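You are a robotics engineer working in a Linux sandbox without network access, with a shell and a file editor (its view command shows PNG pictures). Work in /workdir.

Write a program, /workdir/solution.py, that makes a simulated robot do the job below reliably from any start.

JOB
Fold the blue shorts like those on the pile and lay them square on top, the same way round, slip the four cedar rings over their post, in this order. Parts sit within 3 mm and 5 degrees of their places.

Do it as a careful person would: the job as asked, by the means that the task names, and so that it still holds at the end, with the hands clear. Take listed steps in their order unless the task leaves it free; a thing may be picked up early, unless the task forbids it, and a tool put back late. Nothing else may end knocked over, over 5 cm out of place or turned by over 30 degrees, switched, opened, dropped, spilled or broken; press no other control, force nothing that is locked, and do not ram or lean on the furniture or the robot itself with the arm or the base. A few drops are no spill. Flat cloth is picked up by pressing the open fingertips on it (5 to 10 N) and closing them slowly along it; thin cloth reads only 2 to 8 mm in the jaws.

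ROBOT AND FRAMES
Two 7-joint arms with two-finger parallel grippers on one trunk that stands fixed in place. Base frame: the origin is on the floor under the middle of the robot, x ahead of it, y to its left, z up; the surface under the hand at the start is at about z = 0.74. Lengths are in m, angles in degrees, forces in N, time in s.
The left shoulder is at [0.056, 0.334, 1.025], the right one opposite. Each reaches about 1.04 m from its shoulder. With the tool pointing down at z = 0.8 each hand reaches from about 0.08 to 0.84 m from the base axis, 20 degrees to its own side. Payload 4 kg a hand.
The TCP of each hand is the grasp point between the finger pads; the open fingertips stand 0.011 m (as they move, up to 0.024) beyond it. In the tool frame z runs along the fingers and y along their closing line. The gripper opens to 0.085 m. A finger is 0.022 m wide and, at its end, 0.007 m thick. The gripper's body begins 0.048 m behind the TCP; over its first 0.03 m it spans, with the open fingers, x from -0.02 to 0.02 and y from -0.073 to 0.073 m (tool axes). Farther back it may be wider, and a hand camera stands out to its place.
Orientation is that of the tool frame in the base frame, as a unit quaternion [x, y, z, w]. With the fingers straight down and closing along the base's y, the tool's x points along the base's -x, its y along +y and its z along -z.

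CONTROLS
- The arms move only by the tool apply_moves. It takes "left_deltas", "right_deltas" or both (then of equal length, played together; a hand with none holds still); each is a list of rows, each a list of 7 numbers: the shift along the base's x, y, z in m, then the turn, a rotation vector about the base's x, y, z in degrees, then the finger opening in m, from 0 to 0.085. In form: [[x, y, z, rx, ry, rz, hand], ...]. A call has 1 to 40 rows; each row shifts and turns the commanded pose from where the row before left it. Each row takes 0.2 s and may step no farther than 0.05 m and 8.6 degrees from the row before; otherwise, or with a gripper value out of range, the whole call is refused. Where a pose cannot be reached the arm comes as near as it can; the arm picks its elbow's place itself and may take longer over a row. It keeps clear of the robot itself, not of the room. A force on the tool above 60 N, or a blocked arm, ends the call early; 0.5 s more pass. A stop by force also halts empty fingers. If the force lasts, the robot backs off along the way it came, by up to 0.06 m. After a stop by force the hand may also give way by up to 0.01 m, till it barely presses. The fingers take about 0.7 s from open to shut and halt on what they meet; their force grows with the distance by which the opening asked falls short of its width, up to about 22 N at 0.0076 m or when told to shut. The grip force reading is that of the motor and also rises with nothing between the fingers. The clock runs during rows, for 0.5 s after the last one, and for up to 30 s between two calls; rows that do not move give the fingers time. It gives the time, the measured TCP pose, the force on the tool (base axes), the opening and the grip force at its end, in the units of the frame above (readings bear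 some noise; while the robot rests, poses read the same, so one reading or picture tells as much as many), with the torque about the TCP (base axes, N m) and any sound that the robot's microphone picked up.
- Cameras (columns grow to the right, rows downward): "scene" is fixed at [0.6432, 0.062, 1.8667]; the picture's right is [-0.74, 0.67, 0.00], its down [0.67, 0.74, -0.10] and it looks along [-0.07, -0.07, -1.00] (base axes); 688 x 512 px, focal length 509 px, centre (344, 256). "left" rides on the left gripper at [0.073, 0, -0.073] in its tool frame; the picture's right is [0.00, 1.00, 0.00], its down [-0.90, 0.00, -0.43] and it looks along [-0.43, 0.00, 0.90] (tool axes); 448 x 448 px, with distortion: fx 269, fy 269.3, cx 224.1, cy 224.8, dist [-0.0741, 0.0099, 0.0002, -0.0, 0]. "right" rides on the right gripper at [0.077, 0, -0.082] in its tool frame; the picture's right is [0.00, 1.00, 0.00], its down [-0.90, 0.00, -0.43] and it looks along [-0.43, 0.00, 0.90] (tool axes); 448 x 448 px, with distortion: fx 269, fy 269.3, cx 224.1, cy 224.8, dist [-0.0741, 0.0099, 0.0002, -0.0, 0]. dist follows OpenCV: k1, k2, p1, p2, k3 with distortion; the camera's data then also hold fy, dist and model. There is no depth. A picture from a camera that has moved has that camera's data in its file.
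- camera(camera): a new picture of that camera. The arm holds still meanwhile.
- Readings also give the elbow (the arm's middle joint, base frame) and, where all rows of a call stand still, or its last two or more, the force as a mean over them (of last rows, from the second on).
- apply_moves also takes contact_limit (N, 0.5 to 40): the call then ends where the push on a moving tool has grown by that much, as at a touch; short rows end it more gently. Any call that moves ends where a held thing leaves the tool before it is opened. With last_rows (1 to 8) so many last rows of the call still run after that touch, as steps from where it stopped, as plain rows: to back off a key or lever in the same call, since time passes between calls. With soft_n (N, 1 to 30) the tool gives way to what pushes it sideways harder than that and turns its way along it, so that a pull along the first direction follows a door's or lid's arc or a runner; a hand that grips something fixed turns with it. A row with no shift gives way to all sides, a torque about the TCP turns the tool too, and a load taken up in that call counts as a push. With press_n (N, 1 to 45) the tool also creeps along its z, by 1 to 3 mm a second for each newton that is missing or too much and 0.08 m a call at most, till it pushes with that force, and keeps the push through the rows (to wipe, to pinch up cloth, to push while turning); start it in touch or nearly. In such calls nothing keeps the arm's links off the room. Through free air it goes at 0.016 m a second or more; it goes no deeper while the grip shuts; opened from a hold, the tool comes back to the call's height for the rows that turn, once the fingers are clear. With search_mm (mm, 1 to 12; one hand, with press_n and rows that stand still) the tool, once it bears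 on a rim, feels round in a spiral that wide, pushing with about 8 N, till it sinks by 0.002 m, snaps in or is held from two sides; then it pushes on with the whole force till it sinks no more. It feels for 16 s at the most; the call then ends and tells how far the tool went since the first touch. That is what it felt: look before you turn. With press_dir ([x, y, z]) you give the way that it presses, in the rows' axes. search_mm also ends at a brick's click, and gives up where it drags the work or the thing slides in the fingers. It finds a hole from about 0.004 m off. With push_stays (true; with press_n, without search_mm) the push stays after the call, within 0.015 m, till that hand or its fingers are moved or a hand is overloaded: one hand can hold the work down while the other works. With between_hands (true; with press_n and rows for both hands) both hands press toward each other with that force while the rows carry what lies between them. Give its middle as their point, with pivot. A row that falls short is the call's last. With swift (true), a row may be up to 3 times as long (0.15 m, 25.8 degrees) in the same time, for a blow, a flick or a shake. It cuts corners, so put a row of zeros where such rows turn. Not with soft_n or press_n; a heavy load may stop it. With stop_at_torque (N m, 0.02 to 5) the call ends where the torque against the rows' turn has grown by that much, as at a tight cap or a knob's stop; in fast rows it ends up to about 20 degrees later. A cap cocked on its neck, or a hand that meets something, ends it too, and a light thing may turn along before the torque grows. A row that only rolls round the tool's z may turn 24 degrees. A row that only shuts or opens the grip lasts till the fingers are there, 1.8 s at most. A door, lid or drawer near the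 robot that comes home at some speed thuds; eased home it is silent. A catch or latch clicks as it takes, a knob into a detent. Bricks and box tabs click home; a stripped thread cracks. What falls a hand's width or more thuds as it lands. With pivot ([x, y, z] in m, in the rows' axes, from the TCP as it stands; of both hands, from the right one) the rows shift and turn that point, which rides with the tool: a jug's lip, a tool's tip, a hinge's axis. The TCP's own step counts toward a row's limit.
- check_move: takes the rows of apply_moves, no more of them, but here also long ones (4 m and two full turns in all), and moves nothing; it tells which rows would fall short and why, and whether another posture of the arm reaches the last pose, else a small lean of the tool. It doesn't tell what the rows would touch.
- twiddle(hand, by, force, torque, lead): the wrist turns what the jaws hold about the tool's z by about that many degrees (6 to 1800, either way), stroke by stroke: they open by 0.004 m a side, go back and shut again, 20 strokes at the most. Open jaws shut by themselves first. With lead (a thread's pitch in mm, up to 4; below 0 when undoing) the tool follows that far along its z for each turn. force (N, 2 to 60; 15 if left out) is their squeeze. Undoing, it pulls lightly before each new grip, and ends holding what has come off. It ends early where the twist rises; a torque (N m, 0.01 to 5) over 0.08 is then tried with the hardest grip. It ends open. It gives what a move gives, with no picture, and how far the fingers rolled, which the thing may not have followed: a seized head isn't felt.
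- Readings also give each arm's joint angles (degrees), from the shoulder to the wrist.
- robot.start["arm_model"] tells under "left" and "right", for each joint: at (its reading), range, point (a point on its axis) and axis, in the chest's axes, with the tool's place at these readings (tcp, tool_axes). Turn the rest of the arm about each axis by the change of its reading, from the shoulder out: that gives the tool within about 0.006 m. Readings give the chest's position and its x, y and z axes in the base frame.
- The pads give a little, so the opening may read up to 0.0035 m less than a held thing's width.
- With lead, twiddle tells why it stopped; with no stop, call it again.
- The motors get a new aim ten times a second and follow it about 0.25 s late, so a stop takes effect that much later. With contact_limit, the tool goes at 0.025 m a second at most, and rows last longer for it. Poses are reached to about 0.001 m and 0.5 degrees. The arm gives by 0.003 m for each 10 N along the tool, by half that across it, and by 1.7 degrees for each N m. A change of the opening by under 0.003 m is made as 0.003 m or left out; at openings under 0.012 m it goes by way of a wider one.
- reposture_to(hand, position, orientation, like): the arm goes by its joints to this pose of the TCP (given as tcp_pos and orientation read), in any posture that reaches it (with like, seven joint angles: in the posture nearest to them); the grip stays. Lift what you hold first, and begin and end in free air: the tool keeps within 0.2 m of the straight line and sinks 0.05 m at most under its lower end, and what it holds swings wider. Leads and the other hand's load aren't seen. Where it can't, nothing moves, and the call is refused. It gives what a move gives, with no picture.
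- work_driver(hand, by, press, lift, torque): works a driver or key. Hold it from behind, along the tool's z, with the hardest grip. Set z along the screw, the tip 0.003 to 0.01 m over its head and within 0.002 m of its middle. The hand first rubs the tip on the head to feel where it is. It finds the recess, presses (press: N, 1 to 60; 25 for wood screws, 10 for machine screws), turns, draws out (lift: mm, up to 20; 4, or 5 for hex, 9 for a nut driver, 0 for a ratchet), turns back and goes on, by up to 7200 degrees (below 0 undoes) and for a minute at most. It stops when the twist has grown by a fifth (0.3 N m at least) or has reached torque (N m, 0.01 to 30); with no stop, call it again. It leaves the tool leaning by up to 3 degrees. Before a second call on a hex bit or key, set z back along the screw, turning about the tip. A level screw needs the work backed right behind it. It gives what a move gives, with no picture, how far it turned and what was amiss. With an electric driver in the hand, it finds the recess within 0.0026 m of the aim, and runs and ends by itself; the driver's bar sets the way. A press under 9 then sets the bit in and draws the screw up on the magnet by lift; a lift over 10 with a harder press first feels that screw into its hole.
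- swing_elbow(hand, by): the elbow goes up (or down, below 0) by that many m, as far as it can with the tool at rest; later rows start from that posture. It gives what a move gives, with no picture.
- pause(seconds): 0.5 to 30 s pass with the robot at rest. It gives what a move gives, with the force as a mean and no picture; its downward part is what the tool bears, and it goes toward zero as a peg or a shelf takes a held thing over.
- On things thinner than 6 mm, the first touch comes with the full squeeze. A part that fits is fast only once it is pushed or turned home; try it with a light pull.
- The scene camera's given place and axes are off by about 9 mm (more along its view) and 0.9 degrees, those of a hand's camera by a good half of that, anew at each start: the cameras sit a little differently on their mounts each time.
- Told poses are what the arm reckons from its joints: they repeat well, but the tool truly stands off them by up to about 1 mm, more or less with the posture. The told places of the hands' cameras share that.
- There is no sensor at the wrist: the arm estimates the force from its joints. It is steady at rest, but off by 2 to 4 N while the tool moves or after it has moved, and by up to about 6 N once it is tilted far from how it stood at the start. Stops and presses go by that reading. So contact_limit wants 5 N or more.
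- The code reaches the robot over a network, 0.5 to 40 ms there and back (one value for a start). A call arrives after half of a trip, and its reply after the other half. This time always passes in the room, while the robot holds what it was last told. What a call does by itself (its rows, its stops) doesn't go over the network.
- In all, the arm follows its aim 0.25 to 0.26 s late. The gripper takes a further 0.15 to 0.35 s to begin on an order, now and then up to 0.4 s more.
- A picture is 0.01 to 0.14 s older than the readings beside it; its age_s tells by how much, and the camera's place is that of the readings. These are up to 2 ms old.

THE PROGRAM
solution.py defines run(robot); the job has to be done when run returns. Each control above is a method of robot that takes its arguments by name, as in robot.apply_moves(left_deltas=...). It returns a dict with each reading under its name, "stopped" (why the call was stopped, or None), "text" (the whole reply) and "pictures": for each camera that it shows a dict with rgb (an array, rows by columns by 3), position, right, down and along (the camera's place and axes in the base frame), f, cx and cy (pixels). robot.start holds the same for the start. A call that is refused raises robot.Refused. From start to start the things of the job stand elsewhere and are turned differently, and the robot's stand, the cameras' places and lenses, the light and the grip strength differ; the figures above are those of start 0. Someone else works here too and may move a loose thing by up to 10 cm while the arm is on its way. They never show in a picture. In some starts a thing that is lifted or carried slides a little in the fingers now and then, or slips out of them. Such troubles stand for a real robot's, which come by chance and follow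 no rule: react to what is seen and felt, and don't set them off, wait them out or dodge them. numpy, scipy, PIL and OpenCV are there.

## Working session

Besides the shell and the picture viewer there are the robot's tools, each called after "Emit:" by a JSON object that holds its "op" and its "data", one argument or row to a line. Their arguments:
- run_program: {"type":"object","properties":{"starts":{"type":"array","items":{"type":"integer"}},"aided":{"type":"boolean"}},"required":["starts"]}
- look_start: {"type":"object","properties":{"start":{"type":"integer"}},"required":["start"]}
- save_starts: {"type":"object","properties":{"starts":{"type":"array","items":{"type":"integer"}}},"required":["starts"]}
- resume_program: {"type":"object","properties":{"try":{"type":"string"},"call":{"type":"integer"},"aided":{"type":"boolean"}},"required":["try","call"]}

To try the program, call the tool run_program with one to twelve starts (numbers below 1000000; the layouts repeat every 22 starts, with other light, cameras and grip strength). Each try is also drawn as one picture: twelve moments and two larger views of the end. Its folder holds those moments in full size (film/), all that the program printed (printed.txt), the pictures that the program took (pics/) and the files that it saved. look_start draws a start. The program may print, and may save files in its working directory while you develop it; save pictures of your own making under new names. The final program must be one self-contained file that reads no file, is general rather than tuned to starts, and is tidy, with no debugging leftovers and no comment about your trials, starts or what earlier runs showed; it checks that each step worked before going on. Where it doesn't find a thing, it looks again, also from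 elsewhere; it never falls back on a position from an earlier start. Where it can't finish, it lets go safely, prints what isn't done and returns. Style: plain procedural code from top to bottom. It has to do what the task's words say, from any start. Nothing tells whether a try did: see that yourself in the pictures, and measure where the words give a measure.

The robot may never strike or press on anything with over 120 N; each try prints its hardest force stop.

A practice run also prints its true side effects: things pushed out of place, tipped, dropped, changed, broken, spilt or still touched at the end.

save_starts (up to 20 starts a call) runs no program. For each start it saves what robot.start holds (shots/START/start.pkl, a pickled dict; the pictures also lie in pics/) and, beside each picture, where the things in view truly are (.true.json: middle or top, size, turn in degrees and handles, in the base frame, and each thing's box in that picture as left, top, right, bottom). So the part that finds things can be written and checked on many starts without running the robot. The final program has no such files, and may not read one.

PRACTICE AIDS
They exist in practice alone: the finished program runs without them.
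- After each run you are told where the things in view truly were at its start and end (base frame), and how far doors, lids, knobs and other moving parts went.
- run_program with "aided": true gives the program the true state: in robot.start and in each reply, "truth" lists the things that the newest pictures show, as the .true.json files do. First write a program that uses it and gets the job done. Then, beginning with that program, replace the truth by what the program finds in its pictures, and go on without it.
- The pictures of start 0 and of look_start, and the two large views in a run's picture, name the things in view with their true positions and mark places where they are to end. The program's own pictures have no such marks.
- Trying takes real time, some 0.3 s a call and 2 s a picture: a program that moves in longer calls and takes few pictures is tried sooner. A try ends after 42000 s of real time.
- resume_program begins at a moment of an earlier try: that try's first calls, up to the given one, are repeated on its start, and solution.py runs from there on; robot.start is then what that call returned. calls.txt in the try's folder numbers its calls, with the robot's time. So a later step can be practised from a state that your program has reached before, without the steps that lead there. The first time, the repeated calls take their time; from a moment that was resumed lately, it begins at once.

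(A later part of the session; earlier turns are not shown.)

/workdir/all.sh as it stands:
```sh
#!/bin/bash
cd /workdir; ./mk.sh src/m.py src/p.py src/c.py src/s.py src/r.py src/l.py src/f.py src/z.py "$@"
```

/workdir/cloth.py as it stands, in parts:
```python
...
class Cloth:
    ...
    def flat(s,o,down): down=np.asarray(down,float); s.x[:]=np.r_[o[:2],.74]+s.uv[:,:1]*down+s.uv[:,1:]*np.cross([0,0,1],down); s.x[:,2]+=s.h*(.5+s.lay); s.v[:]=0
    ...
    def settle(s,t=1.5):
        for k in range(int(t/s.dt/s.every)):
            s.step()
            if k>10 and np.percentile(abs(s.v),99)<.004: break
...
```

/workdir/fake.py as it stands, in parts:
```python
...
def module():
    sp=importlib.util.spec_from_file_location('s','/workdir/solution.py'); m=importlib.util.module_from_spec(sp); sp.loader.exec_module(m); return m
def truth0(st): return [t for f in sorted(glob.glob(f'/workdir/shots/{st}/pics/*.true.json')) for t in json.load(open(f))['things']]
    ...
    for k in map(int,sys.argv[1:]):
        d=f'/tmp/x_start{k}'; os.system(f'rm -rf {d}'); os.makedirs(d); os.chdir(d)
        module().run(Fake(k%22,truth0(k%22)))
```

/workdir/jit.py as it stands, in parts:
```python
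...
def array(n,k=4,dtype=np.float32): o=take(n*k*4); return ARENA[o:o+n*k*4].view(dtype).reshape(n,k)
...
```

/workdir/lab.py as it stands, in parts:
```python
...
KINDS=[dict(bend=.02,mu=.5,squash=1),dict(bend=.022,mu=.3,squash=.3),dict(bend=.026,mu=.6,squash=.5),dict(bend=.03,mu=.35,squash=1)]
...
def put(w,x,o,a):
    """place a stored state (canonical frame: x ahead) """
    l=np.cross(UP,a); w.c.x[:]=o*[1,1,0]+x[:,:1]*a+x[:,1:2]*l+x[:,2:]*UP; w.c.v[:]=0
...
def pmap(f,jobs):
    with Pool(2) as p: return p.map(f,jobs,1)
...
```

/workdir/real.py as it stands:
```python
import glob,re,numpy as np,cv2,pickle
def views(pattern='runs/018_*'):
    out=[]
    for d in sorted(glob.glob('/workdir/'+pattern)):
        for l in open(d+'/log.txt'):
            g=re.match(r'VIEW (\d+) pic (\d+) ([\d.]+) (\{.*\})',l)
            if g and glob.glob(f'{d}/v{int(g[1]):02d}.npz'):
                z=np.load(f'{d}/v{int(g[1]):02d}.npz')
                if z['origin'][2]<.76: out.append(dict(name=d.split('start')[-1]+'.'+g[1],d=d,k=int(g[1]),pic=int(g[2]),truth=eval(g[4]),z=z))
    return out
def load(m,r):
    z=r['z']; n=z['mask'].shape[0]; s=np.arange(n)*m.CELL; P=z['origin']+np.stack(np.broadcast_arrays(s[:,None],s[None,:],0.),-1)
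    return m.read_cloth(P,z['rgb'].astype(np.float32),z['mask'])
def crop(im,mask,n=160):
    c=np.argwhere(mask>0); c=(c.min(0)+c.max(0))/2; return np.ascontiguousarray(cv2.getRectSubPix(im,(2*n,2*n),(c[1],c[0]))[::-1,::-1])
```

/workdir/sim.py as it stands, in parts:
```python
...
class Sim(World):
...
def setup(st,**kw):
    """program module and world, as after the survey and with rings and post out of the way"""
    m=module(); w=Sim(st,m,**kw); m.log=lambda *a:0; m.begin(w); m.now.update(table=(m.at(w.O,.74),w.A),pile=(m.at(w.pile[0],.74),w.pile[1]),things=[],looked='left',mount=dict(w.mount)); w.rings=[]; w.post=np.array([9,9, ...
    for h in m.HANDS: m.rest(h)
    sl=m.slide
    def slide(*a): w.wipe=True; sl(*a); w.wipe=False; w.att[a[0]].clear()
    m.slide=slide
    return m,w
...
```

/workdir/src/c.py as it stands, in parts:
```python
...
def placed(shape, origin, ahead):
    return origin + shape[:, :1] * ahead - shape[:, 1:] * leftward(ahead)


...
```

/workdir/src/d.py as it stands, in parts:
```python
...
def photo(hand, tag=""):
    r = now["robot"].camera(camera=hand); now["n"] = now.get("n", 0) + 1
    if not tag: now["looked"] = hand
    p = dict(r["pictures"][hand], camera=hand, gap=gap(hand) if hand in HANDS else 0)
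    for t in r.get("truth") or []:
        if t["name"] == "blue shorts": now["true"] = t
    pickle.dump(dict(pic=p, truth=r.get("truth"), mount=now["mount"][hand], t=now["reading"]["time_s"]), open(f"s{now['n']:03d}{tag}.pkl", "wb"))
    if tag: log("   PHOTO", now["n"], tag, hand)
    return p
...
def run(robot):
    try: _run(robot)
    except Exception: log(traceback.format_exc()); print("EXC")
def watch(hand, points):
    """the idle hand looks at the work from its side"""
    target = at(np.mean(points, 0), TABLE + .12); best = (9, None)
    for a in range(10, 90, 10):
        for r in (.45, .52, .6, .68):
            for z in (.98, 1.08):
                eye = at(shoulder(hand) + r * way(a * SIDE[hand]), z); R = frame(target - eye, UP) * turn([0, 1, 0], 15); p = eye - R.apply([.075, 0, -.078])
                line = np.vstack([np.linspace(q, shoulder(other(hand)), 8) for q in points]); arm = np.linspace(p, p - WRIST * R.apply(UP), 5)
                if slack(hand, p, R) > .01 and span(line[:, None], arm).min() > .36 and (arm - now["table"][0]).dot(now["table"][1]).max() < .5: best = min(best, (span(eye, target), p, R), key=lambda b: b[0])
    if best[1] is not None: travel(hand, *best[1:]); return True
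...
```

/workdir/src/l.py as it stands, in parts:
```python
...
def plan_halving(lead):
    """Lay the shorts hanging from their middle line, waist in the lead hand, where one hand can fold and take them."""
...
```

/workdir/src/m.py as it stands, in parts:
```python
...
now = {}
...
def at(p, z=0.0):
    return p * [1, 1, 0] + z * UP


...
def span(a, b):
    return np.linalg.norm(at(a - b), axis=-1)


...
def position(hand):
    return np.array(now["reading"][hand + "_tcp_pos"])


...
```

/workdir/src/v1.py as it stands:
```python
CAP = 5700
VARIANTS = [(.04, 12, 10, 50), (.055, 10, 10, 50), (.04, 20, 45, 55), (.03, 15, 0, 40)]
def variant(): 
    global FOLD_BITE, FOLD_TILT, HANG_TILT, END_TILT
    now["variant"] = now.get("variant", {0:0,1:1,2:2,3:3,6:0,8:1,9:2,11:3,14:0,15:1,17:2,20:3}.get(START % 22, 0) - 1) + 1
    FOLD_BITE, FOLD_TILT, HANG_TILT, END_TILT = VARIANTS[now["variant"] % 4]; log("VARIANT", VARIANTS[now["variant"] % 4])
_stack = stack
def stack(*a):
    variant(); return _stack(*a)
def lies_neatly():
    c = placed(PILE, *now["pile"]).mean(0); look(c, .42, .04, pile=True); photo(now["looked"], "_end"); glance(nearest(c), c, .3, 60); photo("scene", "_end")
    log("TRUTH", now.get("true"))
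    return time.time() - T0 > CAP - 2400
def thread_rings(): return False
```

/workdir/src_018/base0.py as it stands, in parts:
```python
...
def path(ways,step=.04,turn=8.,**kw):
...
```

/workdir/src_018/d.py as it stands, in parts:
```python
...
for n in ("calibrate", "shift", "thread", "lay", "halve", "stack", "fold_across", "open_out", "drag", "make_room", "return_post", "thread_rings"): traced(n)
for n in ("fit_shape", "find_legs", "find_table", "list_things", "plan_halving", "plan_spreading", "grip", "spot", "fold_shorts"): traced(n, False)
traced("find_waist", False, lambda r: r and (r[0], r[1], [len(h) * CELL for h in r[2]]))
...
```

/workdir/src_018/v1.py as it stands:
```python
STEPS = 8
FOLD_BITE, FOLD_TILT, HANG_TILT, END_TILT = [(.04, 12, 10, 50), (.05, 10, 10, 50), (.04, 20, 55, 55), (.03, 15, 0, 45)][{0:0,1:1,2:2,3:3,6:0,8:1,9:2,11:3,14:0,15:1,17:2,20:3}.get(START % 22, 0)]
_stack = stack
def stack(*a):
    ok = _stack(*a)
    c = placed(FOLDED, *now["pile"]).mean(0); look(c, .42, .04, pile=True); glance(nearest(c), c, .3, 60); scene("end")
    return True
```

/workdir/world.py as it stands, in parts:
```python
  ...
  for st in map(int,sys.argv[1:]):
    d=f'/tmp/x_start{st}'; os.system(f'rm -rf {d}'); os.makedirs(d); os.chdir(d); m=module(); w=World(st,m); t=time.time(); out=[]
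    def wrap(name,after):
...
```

View /workdir/v/a.png

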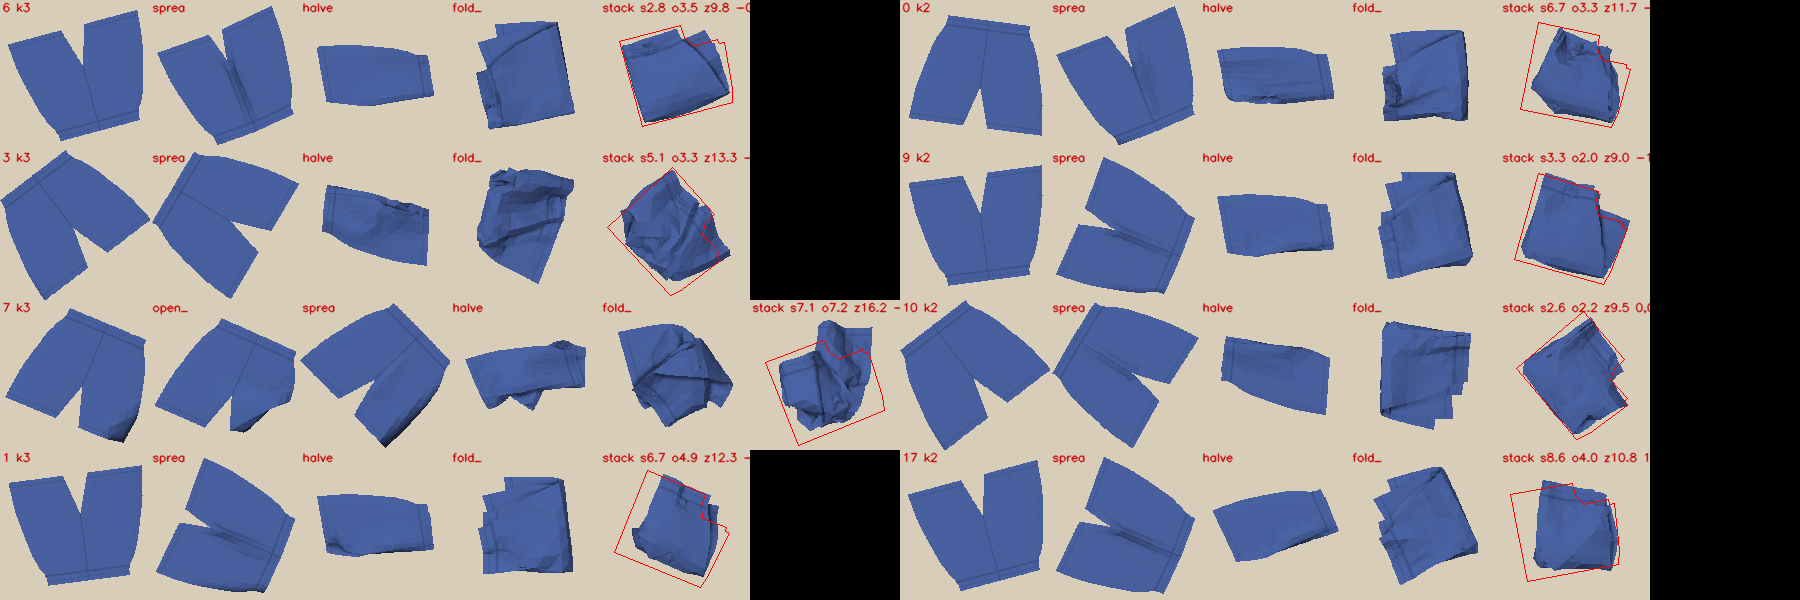

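```bash
cd /workdir && sed -i 's/{0:0,1:1,2:2,3:3,6:0,8:1,9:2,11:3,14:0,15:1,17:2,20:3}/{0:0,1:1,2:0,3:0,4:2,6:3,8:0,9:1,11:2,14:1,15:3,17:0}/' src/v1.py && ./all.sh src/d.py src/v1.py && cat > dry.py <<'EOF'
# whole program incl. survey, in the local model
import sys; sys.path.insert(0,'/workdir')
from lab import *
from fake import truth0
def job(st):
    d=f'/tmp/x_start{st}'; os.system(f'rm -rf {d}'); os.makedirs(d); os.chdir(d)
    m=module(); w=Sim(st,m,**KINDS[3]); x=pickle.load(open('/workdir/cache/heap3_3.pkl','rb')); put(w,x,m.at(np.array([t for t in truth0(st) if t['name']=='blue shorts'][0]['centre'])),w.A); m.STEPS=5
    fs=m.find_shorts; n=[0]
    def find(*a):
        n[0]+=1
        if n[0]==2: c,p,f=min(m.now['spreading'].values(),key=lambda c:c[0]); w.c.flat(p,-f); w.c.settle()
        return fs(*a)
    m.find_shorts=find; sl=m.slide
    def slide(*a): w.wipe=True; sl(*a); w.wipe=False; w.att[a[0]].clear()
    m.slide=slide; m.run(w); print(st,w.warn)
pmap(job,[int(a) for a in sys.argv[1:]])
EOF
export OMP_NUM_THREADS=1; time python dry.py 6 3; for s in 6 3; do grep -v '^   move\|spot\|list_things' /tmp/x_start$s/log.txt | cut -c1-150 | grep -A12 'Traceback' ; grep '^> \|PHOTO' /tmp/x_start$s/log.txt | awk '{printf "%s%s ",$2,($1=="PHOTO"?$3:"")}'; echo; done
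```

```text
Not done: the shorts do not lie folded on the pile.
Not done: not all four rings are on the post.
3 {}
Not done: the shorts do not lie folded on the pile.
Not done: not all four rings are on the post.
6 {'j7:': 168.898}
calibrate calibrate make_room shift shift shift shift shift open_out tauten lay halve slide slide tauten lay fold_across 33_carry stack 37_carry 38_carry 39_carry 42_end 44_end take_up 50_carry open_out tauten lay open_out tauten lay return_post shift 
calibrate calibrate make_room shift shift shift shift shift open_out tauten lay halve slide slide tauten lay fold_across 31_carry 32_side stack 36_carry 37_carry 38_carry 41_end 43_end take_up 49_carry open_out tauten lay open_out tauten lay return_post shift 
real	1m18.034s
user	2m26.627s
sys	0m1.128s
```

```bash
cd /workdir && sed -i 's/for a in range(10, 90, 10):/for a in range(10, 100, 10):/; s/for r in (.45, .52, .6, .68):/for r in (.38, .45, .52, .6, .68):/; s/for z in (.98, 1.08):/for z in (.93, 1.0, 1.1):/; s/span(line\[:, None\], arm).min() > .36/span(line[:, None], arm).min() > .3/; s/\.max() < \.5: best/.max() < .55 and arm[:, 2].min() > .88: best/' src/d.py && ./all.sh src/d.py src/v1.py && cat > /tmp/dbg.py <<'EOF'
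import sys,os; sys.path.insert(0,'/workdir'); os.chdir('/tmp')
from lab import *
for st in (6,0,3,9,14):
    m,w=setup(st); w.quiet=True; c,p,f=min((m.plan_halving(h) for h in m.HANDS),key=lambda c:c[0]); P=m.placed(m.PILE,*m.now['pile']).mean(0); t=time.time()
    print(st,[(h,m.watch(h,[p-.13*f,P]),np.round(m.position(h),2),round(m.span(m.position(h),P),2)) for h in m.HANDS],time.time()-t)
EOF
python /tmp/dbg.py
```

```text
6 [('left', True, array([0.51, 0.41, 0.93]), np.float64(0.87)), ('right', True, array([ 0.49, -0.5 ,  0.92]), np.float64(0.38))] 0.10703349113464355
0 [('left', True, array([0.58, 0.35, 1.02]), np.float64(0.86)), ('right', True, array([ 0.4 , -0.52,  0.92]), np.float64(0.39))] 0.1056666374206543
3 [('left', True, array([0.44, 0.31, 0.94]), np.float64(1.23)), ('right', None, array([ 0.39, -0.56,  1.02]), np.float64(0.36))] 0.08757805824279785
9 [('left', True, array([0.59, 0.33, 0.93]), np.float64(0.93)), ('right', True, array([ 0.45, -0.58,  1.01]), np.float64(0.38))] 0.10487627983093262
14 [('left', True, array([0.26, 0.65, 0.93]), np.float64(0.86)), ('right', True, array([ 0.6 , -0.34,  0.93]), np.float64(0.59))] 0.10056471824645996
```

Emit:
{"op": "run_program", "data": {
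  "starts": [0,1,2,3,4,6,8,9,11,14,15,17],
  "aided": true
}}

```text
start 0: the program ran to its end; ended at 648 s after 262 calls; force stops 0; side effects: none; picture: runs/020_start0/film.png
truly, at the start (base frame, m): blue shorts middle [0.654, -0.004, 0.766], its own corners (two of the hem, then the upper outer ends) [[0.682, 0.072, 0.741], [0.689, -0.104, 0.741], [0.649, 0.007, 0.761], [0.679, 0.017, 0.768]], the middle of its top edge [0.695, 0.068, 0.764], 21% lying open; ring post middle [0.663, 0.256, 0.782], turned 16.0 degrees; cedar ring middle [0.472, 0.262, 0.747], turned 90.0 degrees; cedar ring middle [0.787, 0.353, 0.747], turned 44.0 degrees; cedar ring middle [0.578, -0.149, 0.747], turned -119.0 degrees; cedar ring middle [0.522, -0.428, 0.747], turned 6.0 degrees
truly, at the end (base frame, m): blue shorts middle [0.595, 0.051, 0.75], its own corners (two of the hem, then the upper outer ends) [[0.643, -0.226, 0.748], [0.566, 0.421, 0.741], [0.684, 0.106, 0.756], [0.557, -0.18, 0.75]], the middle of its top edge [0.688, -0.053, 0.741], 51% lying open; ring post middle [0.667, 0.259, 0.789], turned 21.0 degrees; cedar ring middle [0.541, 0.659, 0.747], turned 134.0 degrees; cedar ring middle [0.565, -0.64, 0.747], turned -167.0 degrees; cedar ring middle [0.666, -0.659, 0.747], turned -11.0 degrees
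Not done: the shorts do not lie folded on the pile.
Not done: not all four rings are on the post.

start 1: the program ran to its end; ended at 578 s after 239 calls; force stops 0; side effects: none; picture: runs/020_start1/film.png
truly, at the start (base frame, m): blue shorts middle [0.724, -0.12, 0.766], its own corners (two of the hem, then the upper outer ends) [[0.748, -0.043, 0.741], [0.764, -0.219, 0.741], [0.718, -0.11, 0.761], [0.748, -0.099, 0.768]], the middle of its top edge [0.761, -0.047, 0.764], 21% lying open; ring post middle [0.564, 0.245, 0.782], turned -19.0 degrees; cedar ring middle [0.664, 0.211, 0.747], turned 34.0 degrees; cedar ring middle [0.658, 0.096, 0.747], turned -125.0 degrees; cedar ring middle [0.531, -0.667, 0.747], turned -39.0 degrees; cedar ring middle [0.583, -0.313, 0.747], turned 82.0 degrees
truly, at the end (base frame, m): blue shorts middle [0.908, 0.004, 0.754], its own corners (two of the hem, then the upper outer ends) [[0.916, 0.236, 0.746], [0.923, 0.274, 0.746], [0.901, -0.164, 0.746], [0.915, -0.196, 0.757]], the middle of its top edge [0.982, -0.258, 0.746], 35% lying open; ring post middle [0.563, 0.244, 0.782], turned -19.0 degrees; cedar ring middle [0.723, 0.461, 0.747], turned 56.0 degrees; cedar ring middle [0.682, 0.562, 0.747], turned -83.0 degrees; cedar ring middle [0.531, -0.667, 0.747], turned -39.0 degrees; cedar ring middle [0.603, -0.537, 0.747], turned 59.0 degrees
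Not done: the shorts do not lie folded on the pile.
Not done: not all four rings are on the post.

start 2: the program ran to its end; ended at 544 s after 233 calls; force stops 0; side effects: garden shorts on the floor; picture: runs/020_start2/film.png
truly, at the start (base frame, m): blue shorts middle [0.514, 0.619, 0.766], its own corners (two of the hem, then the upper outer ends) [[0.484, 0.694, 0.741], [0.607, 0.568, 0.741], [0.503, 0.623, 0.761], [0.519, 0.651, 0.768]], the middle of its top edge [0.497, 0.699, 0.764], 21% lying open; ring post middle [0.364, 0.749, 0.782], turned -136.0 degrees; cedar ring middle [0.288, 0.811, 0.747], turned -44.0 degrees; cedar ring middle [0.238, 0.725, 0.747], turned 93.0 degrees; cedar ring middle [0.647, 0.221, 0.747], turned 126.0 degrees; cedar ring middle [0.818, 0.164, 0.747], turned 125.0 degrees
truly, at the end (base frame, m): blue shorts middle [0.522, 0.265, 0.024], its own corners (two of the hem, then the upper outer ends) [[0.584, 0.333, 0.001], [0.445, 0.169, 0.011], [0.371, 0.224, 0.008], [0.502, 0.227, 0.001]], the middle of its top edge [0.424, 0.323, 0.002], 21% lying open; ring post middle [0.364, 0.749, 0.782], turned -136.0 degrees; cedar ring middle [0.194, 1.016, 0.747], turned -34.0 degrees; cedar ring middle [-0.005, 0.932, 0.747], turned 123.0 degrees; cedar ring middle [0.702, 0.25, 0.747], turned 129.0 degrees; cedar ring middle [0.815, 0.138, 0.747], turned 123.0 degrees
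Not done: the shorts do not lie folded on the pile.
Not done: not all four rings are on the post.

start 3: the program ran to its end; ended at 710 s after 319 calls; force stops 0; side effects: none; picture: runs/020_start3/film.png
truly, at the start (base frame, m): blue shorts middle [0.6, -0.447, 0.766], its own corners (two of the hem, then the upper outer ends) [[0.673, -0.414, 0.741], [0.553, -0.542, 0.741], [0.604, -0.436, 0.761], [0.632, -0.451, 0.768]], the middle of its top edge [0.679, -0.426, 0.764], 21% lying open; ring post middle [0.862, -0.115, 0.782], turned 4.0 degrees; cedar ring middle [0.729, -0.23, 0.747], turned -39.0 degrees; cedar ring middle [0.73, -0.105, 0.747], turned 137.0 degrees; cedar ring middle [0.451, -0.578, 0.747], turned -150.0 degrees; cedar ring middle [0.176, -0.706, 0.747], turned 61.0 degrees
truly, at the end (base frame, m): blue shorts middle [0.344, -0.874, 0.799], its own corners (two of the hem, then the upper outer ends) [[0.32, -0.964, 0.777], [0.344, -0.941, 0.773], [0.379, -0.923, 0.831], [0.402, -0.988, 0.792]], the middle of its top edge [0.481, -0.923, 0.806], 19% lying open; ring post middle [0.86, -0.115, 0.782], turned 3.0 degrees; cedar ring middle [0.963, -0.119, 0.747], turned -34.0 degrees; cedar ring middle [0.933, 0.08, 0.747], turned 150.0 degrees; cedar ring middle [0.031, -0.826, 0.747], turned 148.0 degrees; cedar ring middle [0.102, -0.754, 0.747], turned 50.0 degrees; folded shorts middle [0.326, -0.866, 0.764], turned -137.0 degrees; folded shorts middle [0.321, -0.859, 0.748], turned -139.0 degrees
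Not done: not all four rings are on the post.

start 4: the program ran to its end; ended at 95 s after 41 calls; force stops 0; side effects: none; picture: runs/020_start4/film.png
truly, at the start (base frame, m): blue shorts middle [0.639, 0.286, 0.766], its own corners (two of the hem, then the upper outer ends) [[0.673, 0.359, 0.741], [0.666, 0.183, 0.741], [0.635, 0.297, 0.761], [0.666, 0.304, 0.768]], the middle of its top edge [0.686, 0.354, 0.764], 21% lying open; ring post middle [0.54, 0.729, 0.782], turned 155.0 degrees; cedar ring middle [0.563, 0.831, 0.747], turned -40.0 degrees; cedar ring middle [0.58, 0.619, 0.747], turned -13.0 degrees; cedar ring middle [0.467, -0.061, 0.747], turned 76.0 degrees; cedar ring middle [0.515, -0.199, 0.747], turned 95.0 degrees; folded shorts middle [0.731, -0.082, 0.764], turned -83.0 degrees
truly, at the end (base frame, m): blue shorts middle [0.639, 0.286, 0.766], its own corners (two of the hem, then the upper outer ends) [[0.673, 0.359, 0.741], [0.666, 0.183, 0.741], [0.635, 0.297, 0.761], [0.666, 0.304, 0.768]], the middle of its top edge [0.686, 0.354, 0.764], 21% lying open; ring post middle [0.54, 0.729, 0.782], turned 155.0 degrees; cedar ring middle [0.563, 0.831, 0.747], turned -40.0 degrees; cedar ring middle [0.58, 0.619, 0.747], turned -13.0 degrees; cedar ring middle [0.467, -0.061, 0.747], turned 76.0 degrees; cedar ring middle [0.515, -0.199, 0.747], turned 95.0 degrees
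Not done: the shorts, the pile, the post or the rings were not found; nothing was moved.

start 6: the program ran to its end; ended at 495 s after 222 calls; force stops 0; side effects: none; picture: runs/020_start6/film.png
truly, at the start (base frame, m): blue shorts middle [0.664, 0.093, 0.766], its own corners (two of the hem, then the upper outer ends) [[0.668, 0.174, 0.741], [0.727, 0.008, 0.741], [0.656, 0.102, 0.761], [0.682, 0.12, 0.768]], the middle of its top edge [0.682, 0.174, 0.764], 21% lying open; ring post middle [0.758, 0.306, 0.782], turned 8.0 degrees; cedar ring middle [0.488, 0.447, 0.747], turned 158.0 degrees; cedar ring middle [0.607, 0.474, 0.747], turned -147.0 degrees; cedar ring middle [0.563, -0.208, 0.747], turned 166.0 degrees; cedar ring middle [0.55, -0.277, 0.747], turned 87.0 degrees; folded shorts middle [0.821, -0.346, 0.764], turned -75.0 degrees
truly, at the end (base frame, m): blue shorts middle [0.818, -0.265, 0.786], its own corners (two of the hem, then the upper outer ends) [[0.672, -0.162, 0.748], [0.934, -0.388, 0.789], [0.94, -0.373, 0.802], [0.778, -0.184, 0.742]], the middle of its top edge [0.911, -0.242, 0.774], 32% lying open; ring post middle [0.758, 0.306, 0.782], turned 8.0 degrees; cedar ring middle [0.55, 0.758, 0.747], turned -176.0 degrees; cedar ring middle [0.551, 0.658, 0.747], turned -130.0 degrees; cedar ring middle [0.551, -0.362, 0.747], turned 148.0 degrees; cedar ring middle [0.535, -0.455, 0.747], turned 60.0 degrees
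Not done: not all four rings are on the post.

start 8: the program ran to its end; ended at 582 s after 238 calls; force stops 0; side effects: none; picture: runs/020_start8/film.png
truly, at the start (base frame, m): blue shorts middle [0.663, -0.101, 0.766], its own corners (two of the hem, then the upper outer ends) [[0.694, -0.026, 0.741], [0.693, -0.202, 0.741], [0.659, -0.09, 0.761], [0.689, -0.082, 0.768]], the middle of its top edge [0.707, -0.031, 0.764], 21% lying open; ring post middle [0.673, 0.292, 0.782], turned 134.0 degrees; cedar ring middle [0.49, 0.452, 0.747], turned -100.0 degrees; cedar ring middle [0.72, 0.121, 0.747], turned -12.0 degrees; cedar ring middle [0.518, -0.332, 0.747], turned 40.0 degrees; cedar ring middle [0.459, -0.517, 0.747], turned -85.0 degrees; folded shorts middle [0.734, -0.452, 0.764], turned -80.0 degrees; folded shorts middle [0.728, -0.448, 0.748], turned -83.0 degrees
truly, at the end (base frame, m): blue shorts middle [0.776, 0.044, 0.752], its own corners (two of the hem, then the upper outer ends) [[0.592, -0.157, 0.741], [0.88, -0.166, 0.743], [0.824, 0.251, 0.759], [0.604, 0.208, 0.745]], the middle of its top edge [0.783, 0.274, 0.756], 59% lying open; ring post middle [0.676, 0.293, 0.784], turned 136.0 degrees; cedar ring middle [0.49, 0.452, 0.747], turned -100.0 degrees; cedar ring middle [0.554, 0.533, 0.747], turned 29.0 degrees; cedar ring middle [0.459, -0.517, 0.747], turned -85.0 degrees; folded shorts middle [0.735, -0.463, 0.764], turned -83.0 degrees
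Not done: the shorts do not lie folded on the pile.
Not done: not all four rings are on the post.

start 9: the program ran to its end; ended at 648 s after 272 calls; force stops 0; side effects: none; picture: runs/020_start9/film.png
truly, at the start (base frame, m): blue shorts middle [0.729, -0.045, 0.766], its own corners (two of the hem, then the upper outer ends) [[0.761, 0.029, 0.741], [0.757, -0.147, 0.741], [0.725, -0.034, 0.761], [0.755, -0.026, 0.768]], the middle of its top edge [0.774, 0.024, 0.764], 21% lying open; ring post middle [0.737, 0.387, 0.782], turned -162.0 degrees; cedar ring middle [0.557, 0.298, 0.747], turned -118.0 degrees; cedar ring middle [0.636, 0.181, 0.747], turned -151.0 degrees; cedar ring middle [0.577, -0.354, 0.747], turned 61.0 degrees; cedar ring middle [0.55, -0.151, 0.747], turned 99.0 degrees
truly, at the end (base frame, m): blue shorts middle [0.888, 0.11, 0.756], its own corners (two of the hem, then the upper outer ends) [[0.759, 0.375, 0.745], [1.005, -0.145, 0.756], [0.845, -0.044, 0.741], [0.903, 0.015, 0.77]], the middle of its top edge [0.89, 0.017, 0.741], 41% lying open; ring post middle [0.736, 0.388, 0.786], turned -164.0 degrees; cedar ring middle [0.559, 0.512, 0.747], turned -94.0 degrees; cedar ring middle [0.776, 0.608, 0.747], turned -114.0 degrees; cedar ring middle [0.818, 0.528, 0.747], turned 110.0 degrees; cedar ring middle [0.6, 0.592, 0.747], turned 169.0 degrees
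Not done: the shorts do not lie folded on the pile.
Not done: not all four rings are on the post.

start 11: the program ran to its end; ended at 593 s after 254 calls; force stops 0; side effects: none; picture: runs/020_start11/film.png
truly, at the start (base frame, m): blue shorts middle [0.687, -0.011, 0.766], its own corners (two of the hem, then the upper outer ends) [[0.717, 0.064, 0.741], [0.719, -0.112, 0.741], [0.683, 0.0, 0.761], [0.713, 0.009, 0.768]], the middle of its top edge [0.73, 0.059, 0.764], 21% lying open; ring post middle [0.757, 0.383, 0.782], turned -147.0 degrees; cedar ring middle [0.489, 0.225, 0.747], turned -121.0 degrees; cedar ring middle [0.625, 0.481, 0.747], turned -3.0 degrees; cedar ring middle [0.537, -0.319, 0.747], turned -75.0 degrees; cedar ring middle [0.492, -0.492, 0.747], turned 117.0 degrees
truly, at the end (base frame, m): blue shorts middle [0.635, 0.203, 0.753], its own corners (two of the hem, then the upper outer ends) [[0.882, 0.282, 0.742], [0.478, -0.091, 0.753], [0.764, 0.223, 0.744], [0.567, 0.417, 0.765]], the middle of its top edge [0.673, 0.373, 0.749], 49% lying open; ring post middle [0.758, 0.385, 0.785], turned -145.0 degrees; cedar ring middle [0.549, 0.639, 0.747], turned -75.0 degrees; cedar ring middle [0.61, 0.559, 0.747], turned 5.0 degrees; cedar ring middle [0.572, -0.441, 0.747], turned -88.0 degrees; cedar ring middle [0.492, -0.492, 0.747], turned 117.0 degrees
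Not done: the shorts do not lie folded on the pile.
Not done: not all four rings are on the post.

start 14: the program ran to its end; ended at 577 s after 232 calls; force stops 0; side effects: none; picture: runs/020_start14/film.png
truly, at the start (base frame, m): blue shorts middle [0.595, 0.501, 0.766], its own corners (two of the hem, then the upper outer ends) [[0.565, 0.575, 0.741], [0.689, 0.45, 0.741], [0.584, 0.505, 0.761], [0.6, 0.533, 0.768]], the middle of its top edge [0.577, 0.581, 0.764], 21% lying open; ring post middle [0.405, 0.7, 0.782], turned -164.0 degrees; cedar ring middle [0.295, 0.58, 0.747], turned 172.0 degrees; cedar ring middle [0.349, 0.821, 0.747], turned -31.0 degrees; cedar ring middle [0.756, 0.406, 0.747], turned 129.0 degrees; cedar ring middle [0.565, 0.268, 0.747], turned 0.0 degrees
truly, at the end (base frame, m): blue shorts middle [0.499, 0.491, 0.749], its own corners (two of the hem, then the upper outer ends) [[0.413, 0.331, 0.611], [0.6, 0.801, 0.741], [0.476, 0.451, 0.783], [0.606, 0.292, 0.754]], the middle of its top edge [0.486, 0.4, 0.741], 31% lying open; ring post middle [0.405, 0.7, 0.782], turned -170.0 degrees; cedar ring middle [0.341, 0.851, 0.747], turned -41.0 degrees; cedar ring middle [0.155, 0.808, 0.747], turned -158.0 degrees; cedar ring middle [0.328, 0.975, 0.747], turned 75.0 degrees
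Not done: the shorts do not lie folded on the pile.
Not done: not all four rings are on the post.

start 15: the program ran to its end; ended at 626 s after 250 calls; force stops 0; side effects: none; picture: runs/020_start15/film.png
truly, at the start (base frame, m): blue shorts middle [0.669, -0.053, 0.766], its own corners (two of the hem, then the upper outer ends) [[0.681, 0.027, 0.741], [0.725, -0.144, 0.741], [0.662, -0.044, 0.761], [0.69, -0.028, 0.768]], the middle of its top edge [0.694, 0.025, 0.764], 21% lying open; ring post middle [0.701, 0.129, 0.782], turned 98.0 degrees; cedar ring middle [0.521, 0.267, 0.747], turned -153.0 degrees; cedar ring middle [0.642, 0.225, 0.747], turned 14.0 degrees; cedar ring middle [0.485, -0.502, 0.747], turned -27.0 degrees; cedar ring middle [0.501, -0.229, 0.747], turned 37.0 degrees
truly, at the end (base frame, m): blue shorts middle [0.731, 0.083, 0.749], its own corners (two of the hem, then the upper outer ends) [[0.849, 0.382, 0.787], [0.998, -0.135, 0.774], [0.59, -0.154, 0.741], [0.482, 0.182, 0.746]], the middle of its top edge [0.514, 0.015, 0.741], 67% lying open; ring post middle [0.703, 0.128, 0.786], turned 100.0 degrees; cedar ring middle [0.6, 0.537, 0.747], turned -124.0 degrees; cedar ring middle [0.561, 0.456, 0.747], turned 38.0 degrees; cedar ring middle [0.485, -0.502, 0.747], turned -27.0 degrees; cedar ring middle [0.58, -0.503, 0.747], turned 6.0 degrees
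Not done: the shorts do not lie folded on the pile.
Not done: not all four rings are on the post.

start 17: the program ran to its end; ended at 604 s after 244 calls; force stops 0; side effects: none; picture: runs/020_start17/film.png
truly, at the start (base frame, m): blue shorts middle [0.719, -0.075, 0.766], its own corners (two of the hem, then the upper outer ends) [[0.773, -0.015, 0.741], [0.714, -0.181, 0.741], [0.719, -0.063, 0.761], [0.75, -0.065, 0.768]], the middle of its top edge [0.784, -0.024, 0.764], 21% lying open; ring post middle [0.605, 0.383, 0.782], turned 100.0 degrees; cedar ring middle [0.584, 0.074, 0.747], turned 121.0 degrees; cedar ring middle [0.743, 0.15, 0.747], turned 152.0 degrees; cedar ring middle [0.43, -0.171, 0.747], turned -14.0 degrees; cedar ring middle [0.563, -0.554, 0.747], turned 87.0 degrees
truly, at the end (base frame, m): blue shorts middle [0.818, 0.011, 0.755], its own corners (two of the hem, then the upper outer ends) [[0.959, -0.235, 0.741], [0.854, 0.337, 0.761], [0.812, -0.043, 0.757], [0.673, -0.179, 0.76]], the middle of its top edge [0.815, -0.112, 0.742], 32% lying open; ring post middle [0.606, 0.384, 0.782], turned 100.0 degrees; cedar ring middle [0.53, 0.558, 0.747], turned 173.0 degrees; cedar ring middle [0.73, 0.458, 0.747], turned 174.0 degrees; cedar ring middle [0.69, 0.559, 0.747], turned 66.0 degrees; cedar ring middle [0.563, -0.554, 0.747], turned 87.0 degrees
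Not done: the shorts do not lie folded on the pile.
Not done: not all four rings are on the post.
```

```bash
cd /workdir && ls runs | sed 's/_start.*//' | uniq -c | tail -4; cat > ops.py <<'EOF'
# one line per run: the operations and their outcome
import sys,glob,re
for d in sorted(glob.glob(f'/workdir/runs/{sys.argv[1]}_*'),key=lambda d:int(d.split('start')[-1])):
    out=[]
    try: L=open(d+'/log.txt').read().split('\n')
    except Exception: continue
    for l in L:
        g=re.match(r'> (open_out|spread|halve|fold_across|stack|take_up|fetch|slide) real=(\d+)',l)
        if g: out.append(f"{g[1][:5]}@{int(g[2])//60}")
        g=re.match(r'VIEW (\d+) pic \d+ (\S+)',l)
        if g: out.append(f"[{g[1]}]")
        g=re.match(r'< tauten ([\d.]+)',l)
        if g: out.append('w'+g[1][1:4])
        if l.startswith('< grip False'): out.append('MISS')
        if l.startswith('< lay False'): out.append('SLIP')
        if 'Traceback' in l: out.append('EXC')
        if 'TRAVEL!' in l: out.append('T!')
        if 'MOVE!' in l and out and 'contact' not in l: out.append('!')
    print(d.split('start')[-1],*out)
EOF
python ops.py 020; python ops.py 019 | cut -c1-300
```

```text
     12 016
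     12 017
     12 018
     12 020
0 T! [1] [2] [3] open_@9 MISS [4] open_@16 ! ! w.27 [5] open_@29 ! w.45 [6] sprea@38 w.32 [7] open_@46 w.49 [8] open_@55 w.49 [9] open_@63 w.49 [10] open_@75 w.49 [11] open_@85 w.59 [12] open_@94 w.49 [13] !
1 [1] [2] [3] open_@8 ! w.33 [4] open_@21 ! w.46 [5] open_@30 w.49 [6] open_@37 w.56 [7] open_@44 ! w.47 [8] open_@53 w.49 [9] sprea@63 ! w.3 [10] halve@73 slide@73 slide@74 w.43 [11] [12] open_@86 ! w.46 [13]
2 [1] [2] [3] open_@8 ! w.43 ! ! ! [4] open_@23 ! w.45 ! ! ! [5] open_@34 w.51 ! ! ! [6] open_@45 ! w.41 ! ! ! [7] open_@56 w.49 ! ! ! [8] open_@72 ! w.44 ! ! ! [9] open_@89 fetch@89 ! T! ! MISS [10] open_@90 fetch@90 [11]
3 [1] [2] [3] open_@10 ! w.44 [4] sprea@22 w.32 [5] halve@30 slide@30 slide@31 w.43 [6] fold_@41 [7] [8] stack@46 [9] [10] open_@53 take_@53 ! [11] open_@61 w.49 [12] sprea@75 w.32 [13] halve@85 slide@85 slide@86 w.43 [14] fold_@96 [15] [16] stack@100 [17]
4
6 [1] [2] ! ! [3] open_@10 ! w.23 [4] open_@22 ! w.38 [5] halve@30 slide@30 slide@31 ! w.42 [6] fold_@40 [7] [8] stack@48 [9]
8 [1] [2] [3] open_@8 ! w.27 [4] open_@20 w.49 [5] sprea@28 ! w.30 [6] halve@36 slide@36 slide@37 w.44 [7] fold_@43 [8] [9] [10] open_@49 ! w.26 [11] open_@62 ! w.22 [12] open_@78 ! w.44 [13] open_@87 ! w.41 [14]
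9 [1] [2] ! [3] open_@12 ! w.33 [4] open_@24 ! w.47 [5] open_@33 ! w.41 [6] sprea@41 fetch@41 [7] open_@45 ! w.47 [8] open_@54 w.49 [9] open_@63 MISS [10] open_@67 w.56 [11] open_@78 w.49 [12] open_@89 w.49 [13] !
11 [1] [2] [3] open_@8 ! w.44 [4] sprea@21 w.31 [5] halve@30 slide@30 slide@31 ! w.42 [6] fold_@38 [7] [8] stack@44 [9] [10] take_@55 ! [11] open_@66 ! MISS [12] open_@72 ! w.39 SLIP [13] open_@84 w.49 [14]
14 [1] [2] ! [3] open_@12 ! w.4 [4] open_@22 ! w.45 [5] open_@33 ! w.39 [6] open_@42 ! w.42 [7] open_@52 w.49 [8] open_@62 w.49 [9] open_@75 w.49 [10] open_@88 w.49 [11]
15 [1] [2] ! [3] open_@8 ! w.34 [4] open_@21 w.49 [5] open_@30 ! w.43 [6] open_@38 w.49 [7] sprea@47 ! w.29 [8] halve@54 slide@54 slide@55 w.44 [9] [10] open_@66 ! w.37 [11] open_@79 ! w.45 [12] open_@89 w.51 [13]
17 [1] [2] [3] open_@8 ! w.48 SLIP [4] open_@20 ! w.30 [5] open_@29 ! w.35 [6] open_@37 ! w.45 [7] open_@44 ! w.44 [8] open_@54 w.49 [9] open_@63 w.54 [10] open_@74 w.52 [11] open_@83 w.54 [12] open_@93 w.57 [13] !
```

```bash
cd /workdir && cat > seq.py <<'EOF'
# views of each run in order, with true corners (hem green, waist red) and the next grips (orange)
import sys,real,re,cv2,numpy as np
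from fake import module
m=module(); S=int(sys.argv[2]); N=int(sys.argv[3]); rows=[]
for st in sys.argv[4:]:
    st,*rng=st.split(':'); V=real.views(f'runs/{sys.argv[1]}_start{st}',.79); L=open(V[0]['d']+'/log.txt').read(); ims=[]
    for r in V:
        if r['k']<3 or rng and not int(rng[0])<=r['k']<=int(rng[1]): continue
        v=real.load(m,r); s=v['shade']; hp=s-cv2.GaussianBlur(s,(0,0),4); g=np.clip(150+hp*350+(s-np.median(s[v['mask']>0]))*100,0,255); g[v['mask']==0]=235
        im=cv2.cvtColor(g.astype(np.uint8),cv2.COLOR_GRAY2BGR); px=lambda p:tuple(int(round(x)) for x in ((np.array(p[:2])-v['points'][0,0,:2])/m.CELL)[::-1])
        for k,p in enumerate(r['truth'].get('own_corners') or []): cv2.circle(im,px(p),5,(0,160,0) if k<2 else (0,0,255),2)
        T=L[L.index(f"VIEW {r['k']} "):].split('\nVIEW')[0]; op=re.findall(r'> (open_out|spread|halve|fold_across|stack|take_up|fetch)',T); pre=T.split('< grip')[0].split('\n')[-2] if '< grip' in T else ''
        P=[np.array(eval(p)) for p in re.findall(r'[lr]:(\[.*?\])',pre)]
        for p in P: cv2.drawMarker(im,px(p),(0,140,255),cv2.MARKER_TILTED_CROSS,14,3)
        im=cv2.resize(real.crop(im,v['mask'],165),(S,S),interpolation=cv2.INTER_AREA); cv2.putText(im,f"{r['name']} {op[-1][:5] if op else ''} {'MISS' if 'grip False' in T else ''}{'SLIP' if 'lay False' in T else ''}",(2,11),0,.38,(0,0,200),1,cv2.LINE_AA); ims.append(im)
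    ims+=[ims[0]*0]*(-len(ims)%N); rows+=[np.hstack(ims[k:k+N]) for k in range(0,len(ims),N)]
cv2.imwrite('v/a.png',np.vstack(rows))
EOF
sed -i "s/def views(pattern='runs\/018_\*'):/def views(pattern='runs\/018_*',top=.76):/; s/z\['origin'\]\[2\]<.76/z['origin'][2]<top/" real.py; ./all.sh; python seq.py 020 175 11 0 1 9 14 15 17 2
```

```text
(no output)
```

View /workdir/v/a.png

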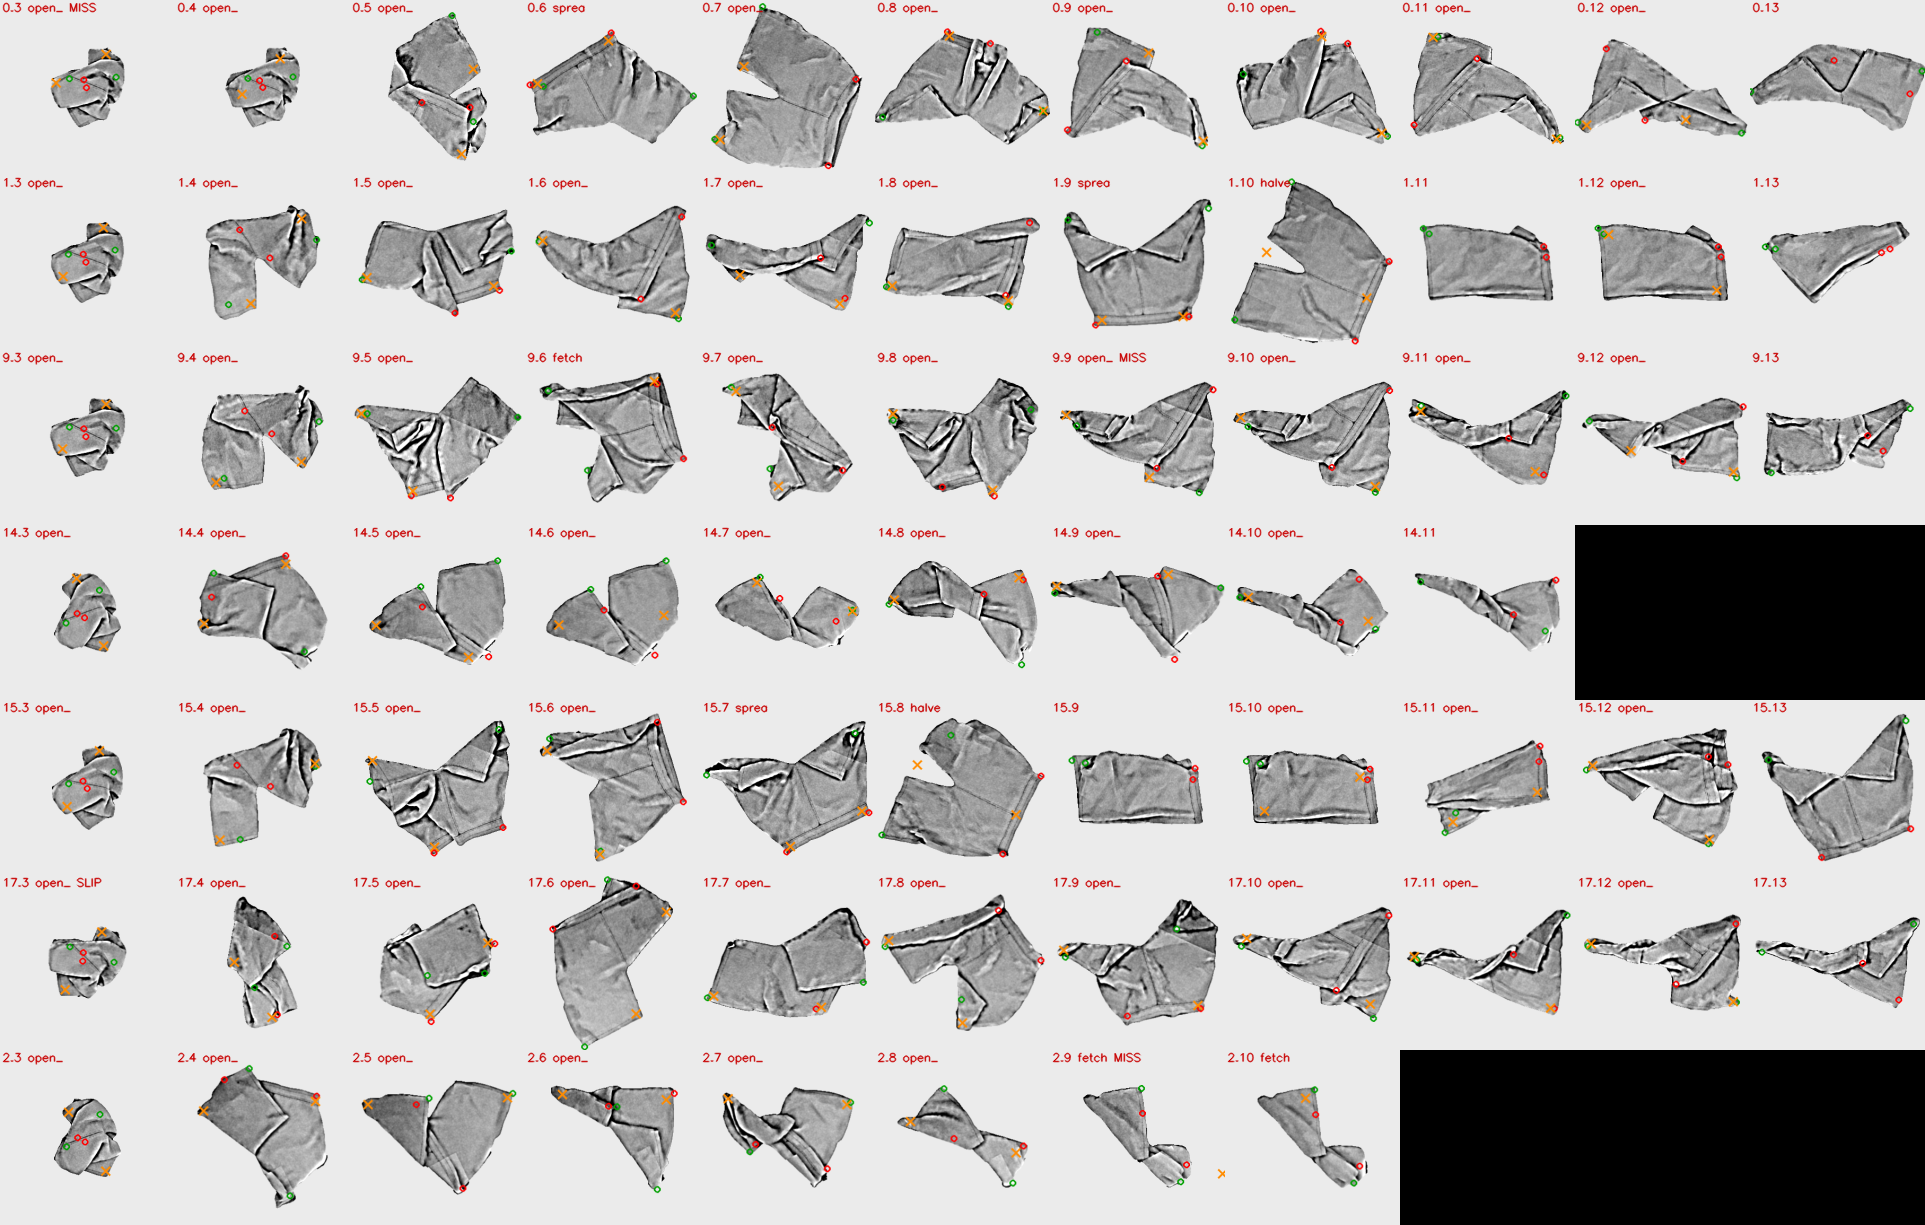

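```bash
cd /workdir && python seq.py 020 230 8 3 6 8:3:10 11:3:10; for s in 1 15 3 6 8 11; do echo $s $(grep 'fit_shape' runs/020_start$s/log.txt | tail -n +3| sed 's/.*, \([0-9.]*\)\]$/\1/'); done; grep -h VARIANT runs/020_start{3,6,11}/log.txt
```

```text
1 0.056
15 0.059
3 0.032 0.012 0.045 0.023 0.012 0.053
6 0.037 0.01 0.047
8 0.042 0.02 0.078
11 0.052 0.009 0.055
VARIANT [0.04, 12, 10, 50]
VARIANT [0.055, 10, 10, 50]
VARIANT [0.03, 15, 0, 40]
VARIANT [0.04, 20, 45, 55]
```

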